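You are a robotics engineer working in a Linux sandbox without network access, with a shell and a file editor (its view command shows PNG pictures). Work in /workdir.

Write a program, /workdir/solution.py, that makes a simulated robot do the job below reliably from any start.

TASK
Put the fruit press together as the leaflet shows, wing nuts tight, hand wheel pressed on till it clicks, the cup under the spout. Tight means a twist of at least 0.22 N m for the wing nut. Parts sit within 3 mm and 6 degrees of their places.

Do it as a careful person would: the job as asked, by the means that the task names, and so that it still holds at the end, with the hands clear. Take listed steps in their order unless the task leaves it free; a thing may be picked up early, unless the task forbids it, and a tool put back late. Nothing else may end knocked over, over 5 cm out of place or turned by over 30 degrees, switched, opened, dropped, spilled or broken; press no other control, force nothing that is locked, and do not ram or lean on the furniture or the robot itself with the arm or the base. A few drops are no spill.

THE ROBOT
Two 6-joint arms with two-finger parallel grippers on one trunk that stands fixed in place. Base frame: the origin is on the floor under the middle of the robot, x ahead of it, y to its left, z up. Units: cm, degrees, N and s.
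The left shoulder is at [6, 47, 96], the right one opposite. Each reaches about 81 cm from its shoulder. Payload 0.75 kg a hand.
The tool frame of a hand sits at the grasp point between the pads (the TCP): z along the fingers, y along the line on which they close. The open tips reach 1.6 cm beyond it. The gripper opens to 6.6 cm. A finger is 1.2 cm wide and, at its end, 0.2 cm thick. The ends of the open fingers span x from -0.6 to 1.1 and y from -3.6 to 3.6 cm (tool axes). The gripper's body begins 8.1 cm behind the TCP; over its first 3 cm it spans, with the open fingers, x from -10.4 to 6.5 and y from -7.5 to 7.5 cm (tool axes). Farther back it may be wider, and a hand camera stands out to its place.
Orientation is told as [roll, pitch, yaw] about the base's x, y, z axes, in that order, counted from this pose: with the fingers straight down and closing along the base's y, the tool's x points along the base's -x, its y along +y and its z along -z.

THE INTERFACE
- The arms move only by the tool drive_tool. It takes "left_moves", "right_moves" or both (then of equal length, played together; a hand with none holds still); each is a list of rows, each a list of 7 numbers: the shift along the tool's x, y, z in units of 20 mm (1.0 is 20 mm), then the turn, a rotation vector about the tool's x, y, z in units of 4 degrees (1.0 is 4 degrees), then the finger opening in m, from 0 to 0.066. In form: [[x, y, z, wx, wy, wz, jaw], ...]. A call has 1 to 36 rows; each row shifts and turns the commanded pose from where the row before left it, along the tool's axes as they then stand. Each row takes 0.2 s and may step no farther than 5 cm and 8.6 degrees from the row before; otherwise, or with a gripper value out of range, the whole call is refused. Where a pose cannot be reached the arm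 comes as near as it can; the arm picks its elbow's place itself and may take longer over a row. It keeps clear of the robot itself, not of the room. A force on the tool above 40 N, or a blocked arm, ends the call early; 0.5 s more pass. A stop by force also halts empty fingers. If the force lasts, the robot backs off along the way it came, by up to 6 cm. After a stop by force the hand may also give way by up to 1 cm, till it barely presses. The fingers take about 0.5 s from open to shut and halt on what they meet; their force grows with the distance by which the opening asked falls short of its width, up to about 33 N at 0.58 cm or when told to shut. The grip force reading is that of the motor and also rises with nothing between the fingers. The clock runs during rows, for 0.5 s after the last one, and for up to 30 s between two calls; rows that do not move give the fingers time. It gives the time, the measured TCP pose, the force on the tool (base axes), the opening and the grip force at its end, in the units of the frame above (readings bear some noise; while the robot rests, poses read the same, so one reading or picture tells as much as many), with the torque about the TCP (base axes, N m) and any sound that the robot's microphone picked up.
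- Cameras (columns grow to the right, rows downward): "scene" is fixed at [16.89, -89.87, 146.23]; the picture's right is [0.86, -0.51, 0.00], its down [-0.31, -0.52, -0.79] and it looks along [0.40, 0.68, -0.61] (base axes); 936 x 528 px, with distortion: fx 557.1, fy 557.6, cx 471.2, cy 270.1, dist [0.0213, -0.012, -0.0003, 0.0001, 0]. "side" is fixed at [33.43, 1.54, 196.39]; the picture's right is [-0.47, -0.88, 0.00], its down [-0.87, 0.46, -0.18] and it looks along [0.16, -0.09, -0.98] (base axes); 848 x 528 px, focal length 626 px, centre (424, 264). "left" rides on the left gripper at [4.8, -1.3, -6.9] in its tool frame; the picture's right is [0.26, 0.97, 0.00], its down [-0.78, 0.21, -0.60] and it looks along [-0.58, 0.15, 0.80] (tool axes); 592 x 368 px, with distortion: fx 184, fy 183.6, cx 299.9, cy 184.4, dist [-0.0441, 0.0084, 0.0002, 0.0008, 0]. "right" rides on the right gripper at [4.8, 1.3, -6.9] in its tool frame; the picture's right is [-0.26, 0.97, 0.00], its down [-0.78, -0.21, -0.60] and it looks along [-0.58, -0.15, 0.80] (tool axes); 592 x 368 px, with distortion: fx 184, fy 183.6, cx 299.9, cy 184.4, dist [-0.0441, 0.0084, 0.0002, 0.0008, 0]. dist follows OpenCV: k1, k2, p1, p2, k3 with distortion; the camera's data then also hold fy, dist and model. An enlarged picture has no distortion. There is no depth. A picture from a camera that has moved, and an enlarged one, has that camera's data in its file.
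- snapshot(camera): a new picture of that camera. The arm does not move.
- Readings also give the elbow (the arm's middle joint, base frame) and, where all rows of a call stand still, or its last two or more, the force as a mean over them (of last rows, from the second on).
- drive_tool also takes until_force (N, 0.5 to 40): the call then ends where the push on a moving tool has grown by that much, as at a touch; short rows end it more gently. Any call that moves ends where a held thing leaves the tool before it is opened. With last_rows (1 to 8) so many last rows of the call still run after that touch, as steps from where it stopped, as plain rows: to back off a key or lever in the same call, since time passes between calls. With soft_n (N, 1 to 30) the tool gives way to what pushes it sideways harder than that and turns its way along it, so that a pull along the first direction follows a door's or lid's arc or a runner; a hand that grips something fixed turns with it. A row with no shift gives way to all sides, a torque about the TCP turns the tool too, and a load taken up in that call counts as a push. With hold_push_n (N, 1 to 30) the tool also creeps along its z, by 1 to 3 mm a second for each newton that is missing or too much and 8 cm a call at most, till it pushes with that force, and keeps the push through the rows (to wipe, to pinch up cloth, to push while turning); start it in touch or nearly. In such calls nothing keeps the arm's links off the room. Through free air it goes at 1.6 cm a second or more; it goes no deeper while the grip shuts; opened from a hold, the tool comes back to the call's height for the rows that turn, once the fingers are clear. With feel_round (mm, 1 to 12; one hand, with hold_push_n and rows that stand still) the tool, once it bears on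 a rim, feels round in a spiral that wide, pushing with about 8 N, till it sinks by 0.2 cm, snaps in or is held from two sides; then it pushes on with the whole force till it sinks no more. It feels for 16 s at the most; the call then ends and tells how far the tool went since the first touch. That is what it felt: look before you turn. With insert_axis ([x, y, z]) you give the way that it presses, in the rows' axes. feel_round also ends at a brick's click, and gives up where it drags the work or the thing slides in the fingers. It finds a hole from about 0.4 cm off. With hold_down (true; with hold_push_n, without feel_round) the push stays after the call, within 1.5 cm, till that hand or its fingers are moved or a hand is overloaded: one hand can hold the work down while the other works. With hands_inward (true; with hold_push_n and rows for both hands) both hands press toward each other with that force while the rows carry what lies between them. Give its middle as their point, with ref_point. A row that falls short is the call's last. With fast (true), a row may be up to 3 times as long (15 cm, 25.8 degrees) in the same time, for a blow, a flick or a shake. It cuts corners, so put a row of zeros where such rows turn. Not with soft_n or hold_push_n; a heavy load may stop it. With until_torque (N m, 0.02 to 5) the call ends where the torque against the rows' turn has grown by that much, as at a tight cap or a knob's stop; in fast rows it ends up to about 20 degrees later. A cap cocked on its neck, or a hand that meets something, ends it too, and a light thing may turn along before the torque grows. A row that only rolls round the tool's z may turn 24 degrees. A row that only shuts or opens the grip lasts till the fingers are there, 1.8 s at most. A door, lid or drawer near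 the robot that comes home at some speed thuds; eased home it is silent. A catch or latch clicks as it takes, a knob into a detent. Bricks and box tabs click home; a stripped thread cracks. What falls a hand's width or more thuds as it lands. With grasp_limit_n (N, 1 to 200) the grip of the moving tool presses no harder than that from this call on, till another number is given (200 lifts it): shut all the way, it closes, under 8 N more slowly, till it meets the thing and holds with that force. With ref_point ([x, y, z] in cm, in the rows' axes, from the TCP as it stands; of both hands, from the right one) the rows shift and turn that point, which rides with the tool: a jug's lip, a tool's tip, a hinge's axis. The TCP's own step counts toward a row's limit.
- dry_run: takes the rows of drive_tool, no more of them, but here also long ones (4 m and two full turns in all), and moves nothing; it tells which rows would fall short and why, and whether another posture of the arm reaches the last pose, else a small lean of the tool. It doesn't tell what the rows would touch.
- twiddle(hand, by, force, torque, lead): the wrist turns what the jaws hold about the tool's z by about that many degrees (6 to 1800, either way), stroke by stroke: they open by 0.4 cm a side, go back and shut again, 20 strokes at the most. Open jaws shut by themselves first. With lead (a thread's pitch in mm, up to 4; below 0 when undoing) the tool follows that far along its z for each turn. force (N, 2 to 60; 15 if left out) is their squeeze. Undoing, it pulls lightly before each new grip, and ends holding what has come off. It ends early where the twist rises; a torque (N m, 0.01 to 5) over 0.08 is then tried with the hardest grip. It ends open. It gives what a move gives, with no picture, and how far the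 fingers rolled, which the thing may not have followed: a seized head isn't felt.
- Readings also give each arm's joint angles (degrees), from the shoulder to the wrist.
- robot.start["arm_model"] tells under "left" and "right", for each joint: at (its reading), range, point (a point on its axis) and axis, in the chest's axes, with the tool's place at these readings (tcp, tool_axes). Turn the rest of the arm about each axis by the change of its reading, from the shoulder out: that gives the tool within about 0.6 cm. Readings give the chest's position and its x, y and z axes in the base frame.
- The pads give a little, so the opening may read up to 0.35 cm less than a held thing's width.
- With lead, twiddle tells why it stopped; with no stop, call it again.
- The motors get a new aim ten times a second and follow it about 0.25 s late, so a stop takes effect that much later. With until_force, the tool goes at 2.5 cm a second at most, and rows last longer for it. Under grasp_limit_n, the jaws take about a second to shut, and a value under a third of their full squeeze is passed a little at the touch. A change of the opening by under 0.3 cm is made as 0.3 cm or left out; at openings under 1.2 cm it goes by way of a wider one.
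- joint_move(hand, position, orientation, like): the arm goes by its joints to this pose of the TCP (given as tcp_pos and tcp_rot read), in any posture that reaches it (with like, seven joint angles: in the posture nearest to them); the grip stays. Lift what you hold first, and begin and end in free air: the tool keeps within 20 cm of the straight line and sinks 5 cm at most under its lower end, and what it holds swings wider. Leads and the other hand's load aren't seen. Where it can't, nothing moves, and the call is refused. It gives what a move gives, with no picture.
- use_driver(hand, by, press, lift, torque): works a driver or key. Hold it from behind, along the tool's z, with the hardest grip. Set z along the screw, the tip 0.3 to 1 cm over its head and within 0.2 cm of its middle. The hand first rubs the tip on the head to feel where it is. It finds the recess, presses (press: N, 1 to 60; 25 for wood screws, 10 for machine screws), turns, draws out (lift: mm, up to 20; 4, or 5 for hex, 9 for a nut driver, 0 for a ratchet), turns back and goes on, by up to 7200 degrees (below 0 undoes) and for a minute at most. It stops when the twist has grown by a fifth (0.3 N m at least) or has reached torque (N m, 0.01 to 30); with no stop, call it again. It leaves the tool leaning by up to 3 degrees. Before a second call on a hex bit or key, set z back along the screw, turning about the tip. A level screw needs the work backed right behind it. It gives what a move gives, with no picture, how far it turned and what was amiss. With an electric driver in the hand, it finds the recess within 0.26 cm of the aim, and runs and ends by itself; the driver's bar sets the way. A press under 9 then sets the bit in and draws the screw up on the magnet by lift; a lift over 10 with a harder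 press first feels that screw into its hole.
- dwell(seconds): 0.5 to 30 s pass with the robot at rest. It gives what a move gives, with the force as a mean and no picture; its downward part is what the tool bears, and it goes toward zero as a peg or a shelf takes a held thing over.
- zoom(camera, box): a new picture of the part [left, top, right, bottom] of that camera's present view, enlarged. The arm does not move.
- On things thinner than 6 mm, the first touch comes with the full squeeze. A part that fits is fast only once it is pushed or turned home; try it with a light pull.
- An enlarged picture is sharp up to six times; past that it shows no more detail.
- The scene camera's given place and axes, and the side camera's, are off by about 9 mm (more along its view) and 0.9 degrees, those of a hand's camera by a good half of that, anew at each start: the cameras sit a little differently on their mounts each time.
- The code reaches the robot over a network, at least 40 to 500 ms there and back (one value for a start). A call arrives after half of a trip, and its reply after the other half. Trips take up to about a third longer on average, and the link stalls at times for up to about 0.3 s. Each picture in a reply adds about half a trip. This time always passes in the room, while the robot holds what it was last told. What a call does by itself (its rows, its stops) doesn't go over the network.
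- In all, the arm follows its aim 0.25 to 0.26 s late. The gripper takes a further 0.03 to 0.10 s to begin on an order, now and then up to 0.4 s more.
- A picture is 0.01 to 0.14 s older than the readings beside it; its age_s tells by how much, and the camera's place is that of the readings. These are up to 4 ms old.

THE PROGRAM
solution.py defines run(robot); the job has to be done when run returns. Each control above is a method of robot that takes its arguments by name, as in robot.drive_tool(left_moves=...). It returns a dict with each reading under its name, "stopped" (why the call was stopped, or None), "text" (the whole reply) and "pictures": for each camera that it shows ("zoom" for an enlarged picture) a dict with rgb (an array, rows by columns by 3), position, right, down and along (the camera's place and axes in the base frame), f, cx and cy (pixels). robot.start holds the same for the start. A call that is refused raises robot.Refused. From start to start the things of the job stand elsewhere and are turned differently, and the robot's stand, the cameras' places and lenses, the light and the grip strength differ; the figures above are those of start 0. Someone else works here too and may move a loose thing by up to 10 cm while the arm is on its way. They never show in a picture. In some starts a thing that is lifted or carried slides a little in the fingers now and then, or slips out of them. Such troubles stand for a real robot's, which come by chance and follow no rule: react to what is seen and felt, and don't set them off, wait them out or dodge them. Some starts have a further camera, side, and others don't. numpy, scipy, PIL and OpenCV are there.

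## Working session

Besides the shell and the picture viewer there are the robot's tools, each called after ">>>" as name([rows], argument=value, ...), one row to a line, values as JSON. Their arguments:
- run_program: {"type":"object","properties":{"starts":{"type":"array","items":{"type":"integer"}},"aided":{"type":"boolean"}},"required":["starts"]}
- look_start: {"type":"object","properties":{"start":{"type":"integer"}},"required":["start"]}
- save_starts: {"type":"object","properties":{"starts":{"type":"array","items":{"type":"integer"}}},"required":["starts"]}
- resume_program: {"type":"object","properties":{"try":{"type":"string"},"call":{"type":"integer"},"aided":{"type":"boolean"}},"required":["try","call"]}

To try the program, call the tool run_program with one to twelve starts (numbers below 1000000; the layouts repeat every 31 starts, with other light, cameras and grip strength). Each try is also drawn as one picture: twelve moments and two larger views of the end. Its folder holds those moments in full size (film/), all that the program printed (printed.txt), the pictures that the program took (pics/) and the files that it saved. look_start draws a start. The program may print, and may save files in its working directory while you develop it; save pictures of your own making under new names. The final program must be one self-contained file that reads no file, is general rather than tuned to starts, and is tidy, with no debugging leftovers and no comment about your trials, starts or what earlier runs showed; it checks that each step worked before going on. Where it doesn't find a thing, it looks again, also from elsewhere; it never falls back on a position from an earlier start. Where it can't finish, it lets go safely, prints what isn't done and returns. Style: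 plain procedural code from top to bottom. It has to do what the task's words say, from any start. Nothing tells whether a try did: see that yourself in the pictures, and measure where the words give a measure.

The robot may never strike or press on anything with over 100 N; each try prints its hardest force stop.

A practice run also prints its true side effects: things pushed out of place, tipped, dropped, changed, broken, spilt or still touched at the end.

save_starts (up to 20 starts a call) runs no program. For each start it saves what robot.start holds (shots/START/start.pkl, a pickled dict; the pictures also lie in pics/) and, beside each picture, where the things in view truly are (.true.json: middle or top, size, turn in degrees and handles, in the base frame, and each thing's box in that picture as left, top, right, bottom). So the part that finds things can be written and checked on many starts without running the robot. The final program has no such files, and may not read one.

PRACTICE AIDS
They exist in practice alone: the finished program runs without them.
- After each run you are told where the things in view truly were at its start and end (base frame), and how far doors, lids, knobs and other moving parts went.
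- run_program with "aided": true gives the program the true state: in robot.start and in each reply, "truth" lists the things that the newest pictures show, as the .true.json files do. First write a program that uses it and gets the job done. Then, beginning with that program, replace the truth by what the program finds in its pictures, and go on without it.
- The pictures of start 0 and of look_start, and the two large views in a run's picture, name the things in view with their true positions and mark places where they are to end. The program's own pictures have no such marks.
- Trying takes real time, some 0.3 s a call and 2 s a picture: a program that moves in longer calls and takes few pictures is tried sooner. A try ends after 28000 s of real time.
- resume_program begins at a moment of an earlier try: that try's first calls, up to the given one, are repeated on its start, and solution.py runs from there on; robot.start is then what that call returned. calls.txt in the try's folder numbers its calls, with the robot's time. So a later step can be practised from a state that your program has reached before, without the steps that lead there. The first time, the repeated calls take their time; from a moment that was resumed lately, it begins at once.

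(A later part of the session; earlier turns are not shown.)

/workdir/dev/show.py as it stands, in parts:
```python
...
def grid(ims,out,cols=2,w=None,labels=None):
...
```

```bash
cd /workdir; ls; ls dev dev/src; cat dev/kin.py; cat dev/src/a_math.py dev/src/b_solids.py
```

```text
dev
mont.py
ortho.py
pics
runs
shots
solution.py
start0
stats.py
dev:
__pycache__
b_patch.py
cam.py
kin.py
meas1.py
meas2.py
meas3.py
meas4.py
models0.py
show.py
src
tri.py
vis0.py

dev/src:
a_math.py
b_solids.py
import numpy as np
from scipy.spatial.transform import Rotation
L1,L2,L3,BEND=30.6,30.0,20.0,11.3
SH={'left':np.array([6.,47,96]),'right':np.array([6.,-47,96])}
SG={'left':-1.,'right':1.}
DOWN=np.diag([-1.,1,-1])
def rx(a): a=np.radians(a);c,s=np.cos(a),np.sin(a);return np.array([[1,0,0],[0,c,-s],[0,s,c]])
def ry(a): a=np.radians(a);c,s=np.cos(a),np.sin(a);return np.array([[c,0,s],[0,1,0],[-s,0,c]])
def rz(a): a=np.radians(a);c,s=np.cos(a),np.sin(a);return np.array([[c,-s,0],[s,c,0],[0,0,1]])
def pose(R=np.eye(3),p=(0,0,0)):
    T=np.eye(4);T[:3,:3]=R;T[:3,3]=p;return T
def inv(T): return pose(T[:3,:3].T,-T[:3,:3].T@T[:3,3])
def rv(R): return np.degrees(Rotation.from_matrix(R).as_rotvec())
def rot(v): return Rotation.from_rotvec(np.radians(v)).as_matrix()
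def read(r,h):
    a=r[h+'_tcp_rot'];return pose(rz(a[2])@ry(a[1])@rx(a[0])@DOWN,r[h+'_tcp_pos'])
def joints(r,h): return np.array(r[h+'_joint angles'])[[0,1,3,4,5,6]]
def fk(h,q):
    s=SG[h];A=rz(s*q[0]);z=np.array([0,0,1.])
    e=SH[h]+A@ry(q[1]+BEND)@z*L1;F=A@ry(q[1]+q[2]);w=e+F@z*L2
    R=F@rz(s*q[3])@ry(q[4])@rz(s*q[5])
    return pose(R,w+R[:,2]*L3)
def ik(h,T):
    s=SG[h];w=T[:3,3]-T[:3,2]*L3-SH[h];d=np.linalg.norm(w)
    if d>L1+L2-0.01: return []
    az=np.degrees(np.arctan2(w[1],w[0]));el=np.degrees(np.arctan2(np.hypot(w[0],w[1]),w[2]))
    a=np.degrees(np.arccos((L1*L1+d*d-L2*L2)/(2*L1*d)));b=np.degrees(np.arccos((L2*L2+d*d-L1*L1)/(2*L2*d)))
    q1=el-a-BEND;q2=el+b-q1
    W=(rz(az)@ry(el+b)).T@T[:3,:3]
    out=[]
    for f in (1,-1):
        q4=f*np.degrees(np.arccos(np.clip(W[2,2],-1,1)))
        q3=np.degrees(np.arctan2(f*W[1,2],f*W[0,2]));q5=np.degrees(np.arctan2(f*W[2,1],-f*W[2,0]))
        out.append(np.array([s*az,q1,q2,s*q3,q4,s*q5]))
    return out
def tool(p,az,tilt,roll=0):
    return pose(rz(az)@ry(180-tilt)@rz(roll),p)
def rows_between(Ts,jaw):
    rows=[]
    for A,B in zip(Ts[:-1],Ts[1:]):
        D=inv(A)@B;rows.append(list(D[:3,3]/2)+list(rv(D[:3,:3])/4)+[jaw])
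    return rows
def jmove(robot,r,h,T,jaw=0.066,q1=None):
    q0=joints(r,h)
    if q1 is None: q1=min(ik(h,T),key=lambda q:np.abs(q-q0).sum()+1000*(np.abs(q).max()>175))
    n=2
    while True:
        Ts=[fk(h,q0+(q1-q0)*t) for t in np.linspace(0,1,n)]
        rows=np.array(rows_between(Ts,jaw))
        if np.linalg.norm(rows[:,:3],axis=1).max()<1.8 and np.linalg.norm(rows[:,3:6],axis=1).max()<1.8: break
        n+=1
    for i in range(0,len(rows),36):
        r=robot.drive_tool(**{h+'_moves':rows[i:i+36].tolist()})
    return r
from types import SimpleNamespace as Record

import cv2
import numpy as np
from scipy.spatial.transform import Rotation

cv2.setNumThreads(1)

# ---------------------------------------------------------------- poses (cm, degrees)

X, Y, Z = np.eye(3)


def rot(vector):
    return cv2.Rodrigues(np.radians(np.asarray(vector, float)))[0]


def rotvec(R):
    return np.degrees(Rotation.from_matrix(R).as_rotvec())


def pose(R=np.eye(3), p=(0, 0, 0)):
    T = np.eye(4)
    T[:3, :3] = R
    T[:3, 3] = p
    return T


def at(x=0.0, y=0.0, z=0.0, yaw=0.0):
    return pose(rot(Z * yaw), (x, y, z))


def inverse(T):
    return pose(T[:3, :3].T, -T[:3, :3].T @ T[:3, 3])


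def apply(T, points):
    return np.asarray(points) @ T[:3, :3].T + T[:3, 3]


def shifted(T, shift):
    return pose(T[:3, :3], T[:3, 3] + shift)


def nudged(T, step):
    """T shifted by step[:3] and turned about its own origin by step[3:], both in world axes."""
    return pose(rot(step[3:]) @ T[:3, :3], T[:3, 3] + step[:3])


def gap(A, B):
    """The step that nudges pose A onto pose B."""
    return np.r_[B[:3, 3] - A[:3, 3], rotvec(B[:3, :3] @ A[:3, :3].T)]


def norm(v):
    return np.sqrt(np.sum(np.square(v), axis=-1))


def unit(v):
    return v / np.maximum(norm(v), 1e-9)[..., None]


def heading(v):
    return np.degrees(np.arctan2(v[1], v[0]))


def wrap(angle, period=360.0):
    return (angle + period / 2) % period - period / 2


def lean(T):
    return np.degrees(np.arccos(np.clip(T[2, 2], -1, 1)))


# ---------------------------------------------------------------- solid models

EDGE_STEP = 0.2


def samples(length):
    return max(2, int(round(length / EDGE_STEP)))


def prism(outline, z0, z1, place=np.eye(4), edges=True):
    """A convex, counter-clockwise outline drawn out along z."""
    corners = np.asarray(outline, float)
    low = apply(place, np.c_[corners, np.full(len(corners), z0)])
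    high = apply(place, np.c_[corners, np.full(len(corners), z1)])
    up = place[:3, 2]
    sides = unit(np.cross(np.roll(low, -1, 0) - low, up))
    normals = np.vstack([up, -up, sides])
    offsets = np.sum(normals * np.vstack([high[0], low[0], low]), 1)
    planes = np.resize(np.c_[normals, offsets], (8, 4))
    points, tangents = [], []
    for a, b in zip(np.vstack([low, high, low]), np.vstack([np.roll(low, -1, 0), np.roll(high, -1, 0), high])):
        n = samples(norm(b - a)) if edges else 0
        points.append(a + np.outer((np.arange(n) + 0.5) / max(n, 1), b - a))
        tangents.append(np.tile(unit(b - a), (n, 1)))
    return Record(planes=planes, corners=np.vstack([low, high]), points=np.vstack(points),
                  tangents=np.vstack(tangents))


def box(x0, x1, y0, y1, z0, z1, place=np.eye(4), edges=True):
    return prism([(x0, y0), (x1, y0), (x1, y1), (x0, y1)], z0, z1, place, edges)


def circle(r, z, x=0.0, y=0.0):
    """A round edge that takes up no room."""
    a = np.linspace(0, 2 * np.pi, samples(2 * np.pi * r), endpoint=False)
    return Record(points=np.c_[x + r * np.cos(a), y + r * np.sin(a), np.full(len(a), z)],
                  tangents=np.c_[-np.sin(a), np.cos(a), 0 * a])


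def drum(r, z0, z1, x=0.0, y=0.0, bore=0.0, r_top=None):
    """An upright cylinder, cone or tube."""
    r_top = r_top or r
    rims = [circle(r, z0, x, y), circle(r_top, z1, x, y)]
    if bore:
        rims += [circle(bore, z0, x, y), circle(bore, z1, x, y)]
    return Record(drum=[x, y, z0, z1, r, r_top, bore], points=np.vstack([c.points for c in rims]),
                  tangents=np.vstack([c.tangents for c in rims]))


def model(*solids):
    prisms = [s for s in solids if hasattr(s, 'planes')]
    m = Record(planes=np.array([s.planes for s in prisms]).reshape(-1, 8, 4),
               middles=np.array([s.corners.mean(0) for s in prisms]).reshape(-1, 3),
               radii=np.array([norm(s.corners - s.corners.mean(0)).max() for s in prisms]),
               drums=np.array([s.drum for s in solids if hasattr(s, 'drum')]).reshape(-1, 7),
               points=np.vstack([s.points for s in solids]), tangents=np.vstack([s.tangents for s in solids]))
    extent = np.vstack([m.points] + [s.corners for s in prisms])
    m.low, m.high = extent.min(0), extent.max(0)
    m.middle = (m.low + m.high) / 2
    m.radius = norm(extent - m.middle).max()
    return m


def distance(m, points):
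    """Signed distance from points (in the model's frame) to the model."""
    d = np.full(len(points), np.inf)
    if len(m.planes):
        flat = m.planes.reshape(-1, 4)
        d = (flat[:, :3] @ points.T - flat[:, 3:]).reshape(len(m.planes), 8, -1).max(1).min(0)
    if len(m.drums):
        x, y, z0, z1, r0, r1, bore = m.drums.T[:, :, None]
        r = np.hypot(points[:, 0] - x, points[:, 1] - y)
        side = np.maximum(r - np.maximum(r0, r1), np.where(bore > 0, bore - r, -np.inf))
        end = np.maximum(z0 - points[:, 2], points[:, 2] - z1)
        both = np.hypot(np.maximum(side, 0), np.maximum(end, 0)) + np.minimum(np.maximum(side, end), 0)
        d = np.minimum(d, both.min(0))
    return d


def blocks(m, eye, points):
    """Which lines of sight from eye to points (in the model's frame) the model cuts."""
    length = norm(points - eye)
    rays = (points - eye) / length[:, None]
    hidden = np.zeros(len(points), bool)
    if len(m.planes):
        to = m.middles - eye
        i, j = np.nonzero(np.sum(to ** 2, 1) - (rays @ to.T) ** 2 < m.radii ** 2)
        slope = np.einsum('nkc,nc->nk', m.planes[j, :, :3], rays[i])
        t = (m.planes[:, :, 3] - m.planes[:, :, :3] @ eye)[j] / np.where(np.abs(slope) < 1e-9, 1e-9, slope)
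        enter = np.maximum(np.where(slope <= -1e-9, t, -np.inf).max(1), 0)
        leave = np.minimum(np.where(slope > -1e-9, t, np.inf).min(1), length[i])
        hidden[i[leave - enter > 0.04]] = True
    if len(m.drums):
        x, y, z0, z1, r0, r1, bore = m.drums.T[:, :, None]
        flat = rays[:, 0] ** 2 + rays[:, 1] ** 2 + 1e-12
        nearest = ((x - eye[0]) * rays[:, 0] + (y - eye[1]) * rays[:, 1]) / flat
        miss = (x - eye[0]) ** 2 + (y - eye[1]) ** 2 - nearest ** 2 * flat
        rise = np.where(np.abs(rays[:, 2]) < 1e-9, 1e-9, rays[:, 2])
        t0, t1 = (z0 - eye[2]) / rise, (z1 - eye[2]) / rise
        enter, leave = np.maximum(np.minimum(t0, t1), 0), np.minimum(np.maximum(t0, t1), length)
        inside = []
        for r in (np.minimum(r0, r1) - 0.01, bore):
            half = np.sqrt(np.maximum(r ** 2 - miss, 0) / flat)
            inside.append(np.maximum(np.minimum(leave, nearest + half) - np.maximum(enter, nearest - half), 0))
        hidden |= (inside[0] - inside[1] > 0.04).any(0)
    return hidden


def outline(m, eye):
    """Points and tangents of the model's edges, with the flanks of its drums as seen from eye."""
    points, tangents = [m.points], [m.tangents]
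    for x, y, z0, z1, r0, r1, _ in m.drums:
        away = np.hypot(eye[0] - x, eye[1] - y)
        if away > r0 * 1.05 and z1 - z0 > 0.45:
            n = samples(z1 - z0)
            for side in (1, -1):
                a = np.arctan2(eye[1] - y, eye[0] - x) + side * np.arccos(r0 / away)
                foot = np.array([x + r0 * np.cos(a), y + r0 * np.sin(a), z0])
                top = np.array([x + r1 * np.cos(a), y + r1 * np.sin(a), z1])
                points.append(foot + np.outer((np.arange(n) + 0.5) / n, top - foot))
                tangents.append(np.tile(unit(top - foot), (n, 1)))
    return np.vstack(points), np.vstack(tangents)
```

```bash
cd /workdir; cat dev/vis0.py dev/models0.py; cat dev/cam.py dev/show.py; cat solution.py
```

```text
# first version of the fitter, with free dimensions (measurement tool)
exec(open('/workdir/dev/src/a_math.py').read()+open('/workdir/dev/src/b_solids.py').read(),globals())
def features(rgb):
    f=np.log(rgb.astype(np.float32)+16)
    return cv2.GaussianBlur(cv2.transform(f,np.array([[1/3,1/3,1/3],[1.5,-1.5,0],[0,1,-1]],np.float32)),(0,0),0.8)
def campose(p):
    R=np.array([p['right'],p['down'],p['along']]).T;U,_,V=np.linalg.svd(R);return pose(U@V,p['position'])
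def mkview(p,cam): return Record(rgb=p['rgb'],img=features(p['rgb']),f=np.array([p['f'],p.get('fy',p['f'])]),c=np.array([p['cx'],p['cy']]),dist=p.get('dist'),cam=cam)
def node(T,sig,model=None,name=''): return Record(T=T.copy(),T0=T.copy(),sig=np.array(sig,float),model=model,name=name)
PIX=0.5
def project(v,P,T=None):
    q=apply(inverse(v.cam.T if T is None else T),P);z=np.maximum(q[...,2:],0.3);xy=q[...,:2]/z
    if v.dist is not None:
        k1,k2,p1,p2,k3=v.dist;x,y=xy[...,0],xy[...,1];r2=np.minimum(x*x+y*y,9);g=1+k1*r2+k2*r2*r2
        xy=np.stack([x*g+2*p1*x*y+p2*(r2+2*x*x),y*g+p1*(r2+2*y*y)+2*p2*x*y],-1)
    return xy*v.f+v.c-PIX
def visible(v,b,bodies,margin=3):
    eye=v.cam.T[:3,3];P,D=outline(b.model,apply(inverse(b.T),eye));W=apply(b.T,P);uv=project(v,W);H,Wd=v.img.shape[:2]
    k=np.nonzero((uv>margin).all(1)&(uv<[Wd-margin,H-margin]).all(1)&((W-eye)@v.cam.T[:3,2]>0.5))[0]
    for o in bodies:
        if len(k) and (o is b or np.any(norm(np.cross(apply(o.T,o.model.middle)-eye,unit(W[k]-eye)))<o.model.radius)):
            I=inverse(o.T);k=k[~blocks(o.model,apply(I,eye),apply(I,W[k]))]
    t=project(v,W[k]+D[k]@b.T[:3,:3].T*0.01)-uv[k];t=unit(t)
    return k,W[k],uv[k],np.c_[-t[:,1],t[:,0]]
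def find_edges(v,uv,n,reach):
    step=max(1.0,reach/10);m=int(np.ceil(reach/step))+2;s=np.arange(-m,m+1)*step;t=np.c_[n[:,1],-n[:,0]]
    prof=0
    for a in (-1.5,0,1.5):
        g=((uv+a*t)[:,None]+s[None,:,None]*n[:,None]).astype(np.float32)
        prof=prof+cv2.remap(v.img,g[...,0],g[...,1],cv2.INTER_LINEAR,borderMode=cv2.BORDER_REPLICATE)/3
    g=norm(prof[:,2:]-prof[:,:-2]);c=g[:,1:-1];peak=(c>=g[:,:-2])&(c>g[:,2:])&(c>0.05)
    sc=np.where(peak,np.sqrt(c)*np.exp(-(s[2:-2]/reach)**2),0);j=sc.argmax(1);i=np.arange(len(uv))
    a,b,c=g[i,j],g[i,j+1],g[i,j+2];off=s[j+2]+step*0.5*(a-c)/np.minimum(a-2*b+c,-1e-6)
    return off,np.where(sc[i,j]>0,np.minimum(b/0.2,1),0)
def fitdims(obs,build,par,free,reaches,prior=0.3,verbose=True):
    """obs: list of (view, bodies); body.name keys into build(par)."""
    import b_patch
    nodes=[]
    for v,bs in obs:
        for o in [v.cam]+bs:
            if not any(o is q for q in nodes): nodes.append(o)
    idx={id(o):6*i for i,o in enumerate(nodes)};n0=6*len(nodes);N=n0+len(free);p0=dict(par)
    for reach in reaches:
        M=build(par);Ms=[build({**par,k:par[k]+1e-5}) for k in free]
        uses={n:[i for i,m in enumerate(Ms) if m[n].points.shape==M[n].points.shape and np.abs(m[n].points-M[n].points).max()>0] for n in M}
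        for o in nodes:
            if o.name: o.model=M[o.name]
        H=np.zeros((N,N));g=np.zeros(N);res=[]
        for v,bs in obs:
            for b in bs:
                k,W,uv,n=visible(v,b,bs)
                if len(k)<5: continue
                depth=np.median(norm(W-v.cam.T[:3,3]));px=v.f[0]/depth;r=max(2.0,reach*px)
                off,w=find_edges(v,uv,n,r);w=w/(1+(off/max(0.8,r/3))**2)**2/4
                G=np.stack([np.sum((project(v,W+e*1e-3)-uv)*n,1)/1e-3 for e in np.eye(3)],1)
                J=np.zeros((len(k),12+len(free)));J[:,:3]=G;J[:,3:6]=np.cross(W-b.T[:3,3],G)*np.pi/180;J[:,6:9]=-G;J[:,9:12]=-np.cross(W-v.cam.T[:3,3],G)*np.pi/180
                eye=apply(inverse(b.T),v.cam.T[:3,3])
                nP=len(outline(b.model,eye)[0])
                for i in uses[b.name]:
                    P=outline(Ms[i][b.name],eye)[0]
                    if len(P)==nP: J[:,12+i]=np.sum((apply(b.T,P[k])-W)*G,1)/1e-5
                ii=np.r_[idx[id(b)]+np.arange(6),idx[id(v.cam)]+np.arange(6),n0+np.arange(len(free))].astype(int)
                H[np.ix_(ii,ii)]+=J.T@(J*w[:,None]);g[ii]+=J.T@(w*off);res.append(np.abs(off[w>0])/px)
        for o in nodes:
            i=idx[id(o)]+np.arange(6);H[i,i]+=1/o.sig**2;g[i]+=gap(o.T,o.T0)/o.sig**2
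        for i,k in enumerate(free): H[n0+i,n0+i]+=1/prior**2;g[n0+i]+=(p0[k]-par[k])/prior**2
        d=np.linalg.solve(H,g)
        for o in nodes: o.T=nudged(o.T,d[idx[id(o)]:][:6])
        for i,k in enumerate(free): par[k]+=d[n0+i]
    M=build(par)
    for o in nodes:
        if o.name: o.model=M[o.name]
    sd=np.sqrt(np.diag(np.linalg.inv(H)))[n0:]
    if verbose: print('median res mm %.2f'%(10*np.median(np.concatenate(res))),' '.join(f'{k}={par[k]:.2f}'+('?' if s>0.03 else '') for k,s in zip(free,sd)))
def draw(v,bs,scale=1):
    im=v.rgb.copy() if scale==1 else cv2.resize(v.rgb,None,fx=scale,fy=scale,interpolation=cv2.INTER_CUBIC)
    for b in bs:
        k,W,uv,n=visible(v,b,bs)
        for u in (uv+0.5)*scale-0.5: cv2.circle(im,(int(u[0]*16),int(u[1]*16)),12,(255,0,255),-1,cv2.LINE_AA,4)
    return im
from vis0 import *
PAR=dict(tr=8.4,tb=8.0,tz0=5.0,fz=5.5,tz1=6.8,wz=7.0,wi0=4.55,wi1=4.85,wo0=6.05,wo1=6.35,wl=0.85,d0=5.1,d1=6.1,dw0=0.22,dw1=0.5,dz=7.0,
 py=9.8,pr=0.4,pz=20.2,cz=11.8,cr0=1.25,cr1=1.05,lz=6.6,lx=1.3,ly=1.3,fx=4.0,fy=1.5,fh=0.6,padx=-12.2,padr=3.3,padz=0.2,sw=0.8,spx=-11.2,spy=1.35,spi=1.05,spz=6.8,bx=2.8,bz=0.9,
 yl=11.4,yw=1.2,yz0=3.0,yz1=4.3,yr=1.6,yb0=2.6,yb1=4.9,plr=4.5,plz=0.5,sr=0.6,coz0=8.9,coz1=9.4,cor=0.9,pinr=0.5,pinz=10.6,yh=0.5,
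 ho=6.65,hi=4.8,hz=1.5,str=4.45,stz=0.25,kr=0.8,kz=3.0,slr=0.97,slb=0.47,slz=6.0,cur=2.6,cub=2.35,cuz=3.8,
 wr=4.4,wb=3.6,w0=0.8,w1=1.7,whr=1.25,whz=3.2,wsw=0.3,ws0=0.9,ws1=1.5,
 sx=1.4,sy=0.5,sz=9.0,rl=13.0,rw=3.2,rz=0.8,rr0=0.65,rr1=1.45,rrz=2.8,
 nr=0.8,nb=0.4,nz=1.05,nt=0.2,n1x=0.75,n1z=0.05,n2x=1.75,n2z=0.8,n3x=1.9,n3z=2.0,n4x=1.5,n4z=2.15,n5x=0.75,n5z=1.0)
def build(p):
    p=Record(**p);S=[drum(p.tr,p.tz0,p.fz-0.01),drum(p.tr,p.fz-0.01,p.tz1,bore=p.tb)]
    S[0].points=S[0].points[:len(S[0].points)//2];S[0].tangents=S[0].tangents[:len(S[0].points)]
    n=len(circle(p.tr,0).points);S[1].points=S[1].points[n:];S[1].tangents=S[1].tangents[n:]
    for k in range(10):
        T=at(yaw=18+36*k)
        S+=[box(p.wi0,p.wi1,-p.wl,p.wl,p.fz,p.wz,T),box(p.wo0,p.wo1,-p.wl,p.wl,p.fz,p.wz,T),prism([(p.d0,-p.dw0),(p.d1,-p.dw1),(p.d1,p.dw1),(p.d0,p.dw0)],p.fz,p.dz,at(yaw=36*k))]
    for s in (1,-1):
        y=s*p.py
        S+=[drum(p.pr,p.cz,p.pz,0,y),drum(p.cr0,p.lz,p.cz,0,y,r_top=p.cr1),box(-p.lx,p.lx,y-p.ly,y+p.ly,p.fh,p.lz),box(-p.fx,p.fx,y-p.fy,y+p.fy,0,p.fh),
            box(p.spx,-8.2,*sorted((s*p.spi,s*p.spy)),p.tz0,p.spz),circle(0.45,p.bz,p.bx,y),circle(0.45,p.bz,-p.bx,y)]
    S+=[drum(p.padr,0,p.padz,p.padx),box(p.padx+3.2,0,-p.sw,p.sw,0,p.padz),box(p.spx,-8.2,-p.spi,p.spi,p.tz0,p.fz)]
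    M=dict(base=model(*S))
    M['yoke']=model(box(-p.yl,p.yl,-p.yw,p.yw,p.yz0,p.yz1),drum(p.yr,p.yb0,p.yb1),drum(p.plr,0,p.plz),drum(p.sr,p.plz,p.coz0),drum(p.cor,p.coz0,p.coz1),drum(p.pinr,p.coz1,p.pinz),circle(p.yh,p.yz1,p.py),circle(p.yh,p.yz1,-p.py))
    M['hoop']=model(drum(p.ho,0,p.hz,bore=p.hi))
    M['disc']=model(drum(p.str,0,p.stz),drum(p.kr,p.stz,p.kz))
    M['sleeve']=model(drum(p.slr,0,p.slz,bore=p.slb))
    M['cup']=model(drum(p.cur,0,p.cuz,bore=p.cub))
    M['wheel']=model(drum(p.wr,p.w0,p.w1,bore=p.wb),drum(p.whr,0,p.whz),*[box(1.2,3.7,-p.wsw,p.wsw,p.ws0,p.ws1,at(yaw=90*k)) for k in range(4)])
    M['stave']=model(box(-p.sx,p.sx,-p.sy,p.sy,0,p.sz))
    M['rack']=model(box(-p.rl,p.rl,-p.rw,p.rw,0,p.rz),box(-p.rl,p.rl,p.rr0,p.rr1,p.rz,p.rrz),box(-p.rl,p.rl,-p.rr1,-p.rr0,p.rz,p.rrz))
    wing=[(p.n1x,p.n1z),(p.n2x,p.n2z),(p.n3x,p.n3z),(p.n4x,p.n4z),(p.n5x,p.n5z)]
    M['nut']=model(drum(p.nr,0,p.nz,bore=p.nb),*[prism(wing,-p.nt,p.nt,pose(rot(Z*a)@rot(X*90))) for a in (0,180)])
    return M
def edgemaps(v,blur):
    gx=cv2.Sobel(v.img,cv2.CV_32F,1,0)/4;gy=cv2.Sobel(v.img,cv2.CV_32F,0,1)/4
    a,b,c=(gx*gx).sum(2),(gx*gy).sum(2),(gy*gy).sum(2);mag=np.sqrt(a+c);ang=0.5*np.arctan2(2*b,a-c)
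    out=[]
    for k in range(8):
        e=(np.minimum(mag/0.25,1)*np.cos(ang-k*np.pi/8)**8).astype(np.float32)
        out.append(cv2.GaussianBlur(cv2.dilate(e,np.ones((int(blur)*2+1,)*2,np.uint8)),(0,0),blur))
    return np.array(out)
def search(v,b,bs,cands,blur=2):
    k,W,uv,n=visible(v,b,bs);E=edgemaps(v,blur);s=slice(None,None,max(1,len(k)//300));L=apply(inverse(b.T),W[s]);H,Wd=v.img.shape[:2];sc=[]
    t=outline(b.model,apply(inverse(b.T),v.cam.T[:3,3]))[1][k][s]
    for T in cands:
        u=project(v,apply(T,L));d=project(v,apply(T,L+0.01*t))-u;o=np.round((np.arctan2(d[:,1],d[:,0])+np.pi/2)/(np.pi/8)).astype(int)%8
        u=np.round(u).astype(int);sc.append(E[o,u[:,1].clip(0,H-1),u[:,0].clip(0,Wd-1)].mean())
    return np.array(sc)
import numpy as np,cv2
def proj(p,X):
    d=np.asarray(X,float)-np.array(p['position']); z=d@np.array(p['along']); x=d@np.array(p['right'])/z; y=d@np.array(p['down'])/z
    if 'dist' in p:
        k1,k2,p1,p2,k3=p['dist']; r2=x*x+y*y; g=1+k1*r2+k2*r2*r2+k3*r2**3
        x,y=x*g+2*p1*x*y+p2*(r2+2*x*x), y*g+p1*(r2+2*y*y)+2*p2*x*y
    return np.stack([p['cx']+p['f']*x,p['cy']+p.get('fy',p['f'])*y],-1)
def ortho(p,z=76,res=0.25):
    xs=np.arange(95,20,-res); ys=np.arange(70,-70,-res)
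    X,Y=np.meshgrid(xs,ys,indexing='ij')
    uv=proj(p,np.stack([X,Y,X*0+z],-1)).astype(np.float32)
    return cv2.remap(p['rgb'],uv[...,0],uv[...,1],cv2.INTER_LINEAR)
def blob(p,kind,z,rad,skip=None):
    im=ortho(p,z).astype(np.float32)+4
    R,G,B=im[...,0],im[...,1],im[...,2]
    m={'green':(G>1.25*R)&(G>1.05*B),'red':(R>2.2*G),'brass':(G>2.6*B)&(R<1.5*G)}[kind].astype(np.float32)
    k=cv2.getStructuringElement(cv2.MORPH_ELLIPSE,(int(rad*8)+1,)*2).astype(np.float32)
    s=cv2.filter2D(m,-1,k)
    if kind=='red': s[:,:270]=0; s[:80]=0
    if skip is not None: cv2.circle(s,(int((70-skip[1])*4),int((95-skip[0])*4)),20,0,-1)
    s[:70]=0; s[285:]=0
    i,j=np.unravel_index(s.argmax(),s.shape)
    return np.array([95-i/4,70-j/4,z])
def zoom_at(robot,name,p,X,k=6):
    u,v=proj(p,X);H,W=p['rgb'].shape[:2];w,h=W/k/2,H/k/2
    u=np.clip(u,w,W-w);v=np.clip(v,h,H-h)
    return robot.zoom(camera=name,box=[int(u-w),int(v-h),int(u+w),int(v+h)])['pictures']['zoom']
import numpy as np,cv2
def grid(ims,out,cols=2,w=None,labels=None):
    if w: ims=[cv2.resize(i,(w,int(i.shape[0]*w/i.shape[1])),interpolation=cv2.INTER_AREA if w<i.shape[1] else cv2.INTER_CUBIC) for i in ims]
    H=max(i.shape[0] for i in ims);W=max(i.shape[1] for i in ims);rows=(len(ims)+cols-1)//cols
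    M=np.zeros((rows*H,cols*W,3),np.uint8)
    for k,i in enumerate(ims):
        M[k//cols*H:k//cols*H+i.shape[0],k%cols*W:k%cols*W+i.shape[1]]=i
        cv2.putText(M,str(labels[k] if labels else k),(k%cols*W+4,k//cols*H+16),0,0.5,(255,0,255),1)
    cv2.imwrite(out,M[...,::-1])
import sys,pickle; sys.path.insert(0,'/workdir/dev')
from kin import *
from cam import *
import glob,os
PRESS={0:(60,-10),2:(55,-5),24:(50,0),18:(45,-10)}
BODY=np.array([[x,y,z] for x in(-11,0,7) for y in(-8,8) for z in(-8,-14)]+[[0,4,2],[0,-4,2],[0,0,-22],[0,0,-30]],float)
def safe(h,q,B):
    T=fk(h,q);P=BODY@T[:3,:3].T+T[:3,3]
    near=np.hypot(P[:,0]-B[0],(P[:,1]-B[1])*0.6)<14
    return (P[:,2]>np.where(near,98,90)).all() and P[:,0].max()<B[0]+12 and P[:,0].min()>14 and np.abs(P[:,1]).max()<60
def run(robot):
    s=int(os.getcwd().split('start')[-1])%31;B=np.array([*PRESS[s],81.]);rng=np.random.default_rng(s)
    r=robot.start;PARK={'right':np.array([0,-40,110,0,70,0.]),'left':np.array([10,-40,110,0,70,0.])}
    for h in PARK: r=jmove(robot,r,h,None,q1=PARK[h])
    P={c:robot.snapshot(camera=c)['pictures'][c] for c in ('scene','side')}
    out={'full':P,'B':B,'truth':robot.start['truth'],'obs':[]}
    for h in PARK:
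        c0=np.array([4.8,-SG[h]*-1.3,-6.9]);al=np.array([-.58,-SG[h]*.15,.8]);n=0
        while n<16:
            p=B+rng.uniform([-30,-30,10],[5,30,30]);az=np.degrees(np.arctan2(*(p-SH[h])[1::-1]))+rng.uniform(-50,50)
            T=tool(p,az,rng.uniform(0,95),rng.uniform(-180,180));c=T[:3,:3]@c0+p
            if (T[:3,:3]@al)@(B-c)/np.linalg.norm(B-c)<0.85 or np.linalg.norm(B-c)>38: continue
            q0=joints(r,h);Q=[q for q in ik(h,T) if q[2]>28 and -100<q[4]<120 and abs(q[4])>12 and np.abs(q[[3,5]]).max()<165 and abs(q[4])*np.sign(q0[4])==q[4]]
            if not Q or not all(safe(h,q0+(Q[0]-q0)*t,B) for t in np.linspace(.1,1,20)): continue
            r=jmove(robot,r,h,None,q1=Q[0]);r=robot.dwell(seconds=0.5);n+=1
            ph=robot.snapshot(camera=h)['pictures'][h];z=zoom_at(robot,h,ph,B,2)
            print(h,Q[0].round(),(joints(r,h)-Q[0]).round(1),r['stopped'])
            o=dict(h=h,r={k:v for k,v in r.items() if k not in('truth','pictures')},p=ph,z=z,qc=Q[0])
            if n%4==0:
                T=read(r,h);o['g']={c:zoom_at(robot,c,P[c],T[:3,3]-8*T[:3,2],2.5) for c in P}
            out['obs'].append(o)
        r=jmove(robot,r,h,None,q1=PARK[h])
    pickle.dump(out,open('hand.pkl','wb'))
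```

View /workdir/start0/pics/000_side.png

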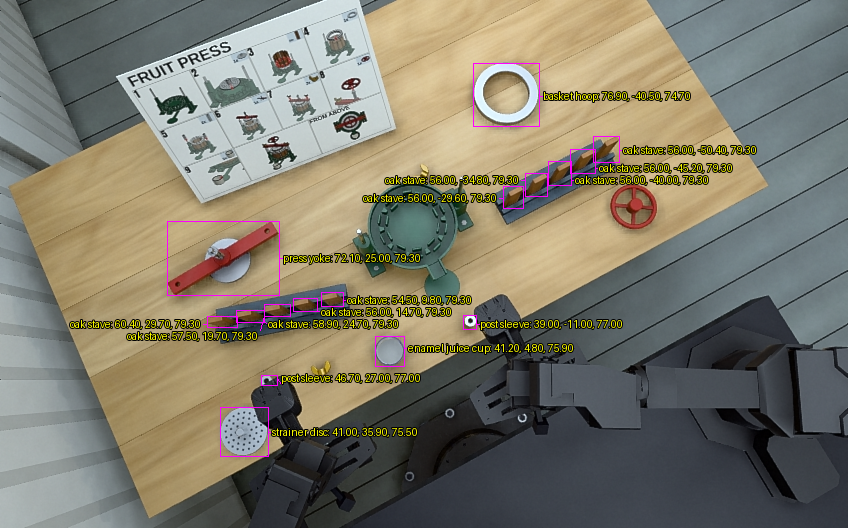

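View /workdir/start0/pics/000_scene.png

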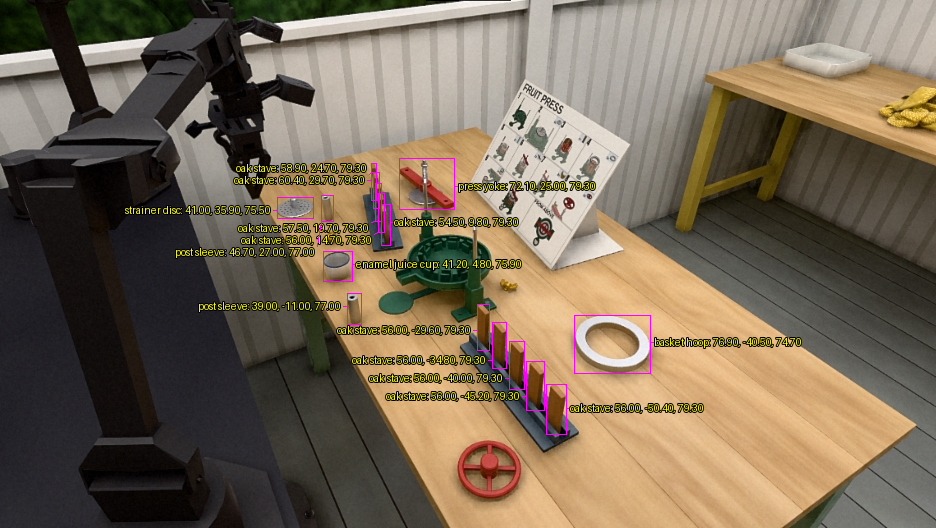

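```bash
cd /workdir; ls runs runs/*/ | head -100; ls pics | head -50; ls /tmp/*.png /tmp/*.pkl 2>/dev/null | head -60; cat dev/meas3.py; cat dev/meas4.py
```

```text
runs:
001_start0
004_start0
005_start0
006_start0
006_start18
006_start19
006_start2
006_start24
006_start7
007_start0
007_start2
007_start24

runs/001_start0/:
calls.txt
film
film.png
pics
printed.txt
solution.py

runs/004_start0/:
calls.txt
film
film.png
pics
printed.txt
solution.py

runs/005_start0/:
calls.txt
film
film.png
pics
printed.txt
solution.py

runs/006_start0/:
calls.txt
film
film.png
fixed.pkl
pics
printed.txt
solution.py

runs/006_start18/:
calls.txt
film
film.png
fixed.pkl
pics
printed.txt
solution.py

runs/006_start19/:
calls.txt
film
film.png
fixed.pkl
pics
printed.txt
solution.py

runs/006_start2/:
calls.txt
film
film.png
fixed.pkl
pics
printed.txt
solution.py

runs/006_start24/:
calls.txt
film
film.png
fixed.pkl
pics
printed.txt
solution.py

runs/006_start7/:
calls.txt
film
film.png
fixed.pkl
pics
printed.txt
solution.py

runs/007_start0/:
calls.txt
film
film.png
hand.pkl
pics
printed.txt
solution.py
/tmp/a.png
/tmp/b.png
/tmp/m1.pkl
/tmp/m2.pkl
/tmp/m3.pkl
/tmp/o0.png
/tmp/o1.png
/tmp/o2.png
from models0 import *
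from show import *
import pickle
P2,allobs=pickle.load(open('/tmp/m2.pkl','rb'));PAR.update(P2);M=build(PAR)
def coarse(v,bs,R):
    E=edgemaps(v,1);best=(0,)
    T0=v.cam.T.copy()
    for roll in (-4,-2,0,2,4):
        v.cam.T=T0@pose(rot(Z*roll))
        P=[visible(v,b,bs) for b in bs];W=np.vstack([p[1] for p in P]);n=np.vstack([p[3] for p in P]);s=slice(None,None,len(W)//500+1);W=W[s];n=n[s]
        o=np.round(np.arctan2(n[:,1],n[:,0])/(np.pi/8)).astype(int)%8
        for a in np.arange(-R,R+.1,.6):
            for b in np.arange(-R,R+.1,.6):
                T=v.cam.T@pose(rot([a,b,0]));u=np.round(project(v,W,T)).astype(int)
                sc=E[o,u[:,1].clip(0,E.shape[1]-1),u[:,0].clip(0,E.shape[2]-1)].mean()
                if sc>best[0]: best=(sc,T)
    v.cam.T=best[1];return best[0]
res={}
for s in (0,2,24):
    d=pickle.load(open(f'../runs/007_start{s}/hand.pkl','rb'));bs=allobs[s][1]
    for b in bs: b.T0=b.T.copy();b.sig=b.sig*0+0.002;b.model=M[b.name]
    res[s]=[]
    for i,o in enumerate(d['obs']):
        cam=node(campose(o['p']),[2,2,2,6,6,6]);v=mkview(o['p'],cam);z=mkview(o['z'],cam)
        sc=coarse(v,bs,7)
        fitdims([(v,bs)],lambda p:M,PAR,[],[1,.8,.6,.5,.4,.3],verbose=False)
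        fitdims([(v,bs),(z,bs)],lambda p:M,PAR,[],[.3,.2,.15,.1,.1],verbose=False)
        res[s].append(cam.T)
        e=gap(cam.T0,cam.T)
        if s==0: print(o['h'],o['qc'].round(),round(float(sc),2),e.round(1))
        if s==0 and i in(0,5,20,25): res.setdefault('im',[]).extend([draw(v,bs),draw(z,bs)])
grid(res.pop('im'),'/tmp/b.png',3)
pickle.dump(res,open('/tmp/m3.pkl','wb'))
import pickle,kin
from vis0 import *
from scipy.optimize import least_squares
np.set_printoptions(suppress=True,linewidth=160,precision=2)
res=pickle.load(open('/tmp/m3.pkl','rb'))
def gtorque(h,q):
    # potential of three masses
    def U(q):
        T=kin.fk(h,q);w=T[:3,3]-20*T[:3,2];e=kin.SH[h][2]+30.6*np.cos(np.radians(q[1]+11.3))
        return 1.0*e+0.6*w[2]+0.8*(w+7*T[:3,2]-1*T[:3,0])[2]
    return np.array([(U(q+d*.01)-U(q-d*.01))/np.radians(.02) for d in np.eye(6)])/10
for s in res:
    d=pickle.load(open(f'../runs/007_start{s}/hand.pkl','rb'))
    for h in ('right','left'):
        O=[(o,T) for o,T in zip(d['obs'],res[s]) if o['h']==h]
        mounts=[inverse(kin.read(o['r'],h))@campose(o['p']) for o,T in O]
        Mn=pose(Rotation.from_matrix([m[:3,:3] for m in mounts]).mean().as_matrix(),np.mean([m[:3,3] for m in mounts],0))
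        Q=[min(kin.ik(h,campose(o['p'])@inverse(Mn)),key=lambda q:np.abs(q-o['qc']).sum()) for o,T in O]
        if s==0: print(h,Mn[:3,3],Mn[:3,:3].round(4).tolist(),'joint vs ik',np.abs(np.array([kin.joints(o['r'],h)-q for (o,T),q in zip(O,Q)])).mean(0))
        G=[gtorque(h,q) for q in Q]
        for mode in (0,1,2,3):
            def f(x,raw=False):
                out=[]
                for (o,T),q,g in zip(O,Q,G):
                    dq=x[:6]-(mode>0)*x[12:18]*g+(mode==3)*x[18:24]*np.sign(g)
                    P=kin.fk(h,q+dq)@Mn@pose(rot(x[9:12]),x[6:9])
                    if mode==2: P=at(*kin.SH[h])@pose(rot(x[21:24]),x[18:21])@at(*-kin.SH[h])@P
                    out.append(gap(P,T))
                if raw: return np.array(out)
                return np.r_[(np.array(out)/[.04,.04,.04,.1,.1,.1]).ravel(),x[:6]/3,x[6:12]/.6,x[12:]/1]
            r=least_squares(f,np.zeros(24),loss='soft_l1');e=f(r.x,True)
            print(s,h,mode,'med',np.median(np.abs(e),0),'dq',r.x[:6],'mount',r.x[6:12],r.x[12:18] if mode else '',r.x[18:] if mode>1 else '')
```

```bash
cd /workdir; ls runs/001_start0/pics runs/004_start0/pics runs/005_start0/pics runs/006_start0/pics | head -120; cat runs/001_start0/solution.py; cp /tmp/m2.pkl /tmp/m3.pkl dev/
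```

```text
runs/001_start0/pics:
000_left.json
000_left.png
000_right.json
000_right.png
000_scene.json
000_scene.png
000_side.json
000_side.png
001_zoom.json
001_zoom.png
002_zoom.json
002_zoom.png
003_zoom.json
003_zoom.png
004_zoom.json
004_zoom.png
005_zoom.json
005_zoom.png
006_zoom.json
006_zoom.png
007_zoom.json
007_zoom.png
008_zoom.json
008_zoom.png
009_zoom.json
009_zoom.png
010_zoom.json
010_zoom.png
011_zoom.json
011_zoom.png
012_zoom.json
012_zoom.png
013_zoom.json
013_zoom.png
014_zoom.json
014_zoom.png
015_zoom.json
015_zoom.png
016_zoom.json
016_zoom.png

runs/004_start0/pics:
000_left.json
000_left.png
000_right.json
000_right.png
000_scene.json
000_scene.png
000_side.json
000_side.png
037_right.json
037_right.png

runs/005_start0/pics:
000_left.json
000_left.png
000_right.json
000_right.png
000_scene.json
000_scene.png
000_side.json
000_side.png

runs/006_start0/pics:
000_left.json
000_left.png
000_right.json
000_right.png
000_scene.json
000_scene.png
000_side.json
000_side.png
004_scene.json
004_scene.png
005_side.json
005_side.png
006_zoom.json
006_zoom.png
007_zoom.json
007_zoom.png
008_zoom.json
008_zoom.png
009_zoom.json
009_zoom.png
010_zoom.json
010_zoom.png
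011_zoom.json
011_zoom.png
012_zoom.json
012_zoom.png
013_zoom.json
013_zoom.png
014_zoom.json
014_zoom.png
015_zoom.json
015_zoom.png
016_zoom.json
016_zoom.png
017_zoom.json
017_zoom.png
018_zoom.json
018_zoom.png
019_zoom.json
019_zoom.png
020_zoom.json
020_zoom.png
021_zoom.json
021_zoom.png
022_zoom.json
022_zoom.png
023_zoom.json
023_zoom.png
024_zoom.json
024_zoom.png
026_zoom.json
026_zoom.png
027_zoom.json
027_zoom.png
028_zoom.json
import numpy as np
from PIL import Image
def run(robot):
    print(robot.start.keys())
    for k,v in robot.start.items():
        if k not in ('pictures',): print(k, v)
    for k,v in robot.start['pictures'].items():
        print(k, {a:b for a,b in v.items() if a!='rgb'})
    for cam,box in [('side',[110,0,400,210]),('side',[110,40,260,140]),('side',[230,0,380,100]),('side',[150,100,300,210]),('side',[270,60,400,170]),('scene',[465,70,640,280]),
        ('side',[340,160,500,310]),('scene',[370,200,530,330]),('scene',[380,145,470,215]),('side',[160,210,290,300]),('side',[460,50,550,135]),('side',[595,170,670,240]),('scene',[440,425,540,510]),('scene',[560,300,660,385]),('scene',[455,295,590,455]),('scene',[265,180,365,290])]:
        r=robot.zoom(camera=cam,box=box)
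        p=r['pictures']['zoom']
        print(cam,box,p['rgb'].shape,{a:b for a,b in p.items() if a!='rgb'})
    print(r['text'])
```

```bash
cd /workdir; python3 - <<'E'
import sys;sys.path.insert(0,'dev')
from show import *
ims=[cv2.imread(f'runs/001_start0/pics/{i:03d}_zoom.png')[...,::-1] for i in (2,3,4,5)]
grid(ims,'/tmp/a.png',2)
ims=[cv2.imread(f'runs/001_start0/pics/{i:03d}_zoom.png')[...,::-1] for i in (7,8,9,13)]
grid(ims,'/tmp/b.png',2,w=848)
E
```

```text
(no output)
```

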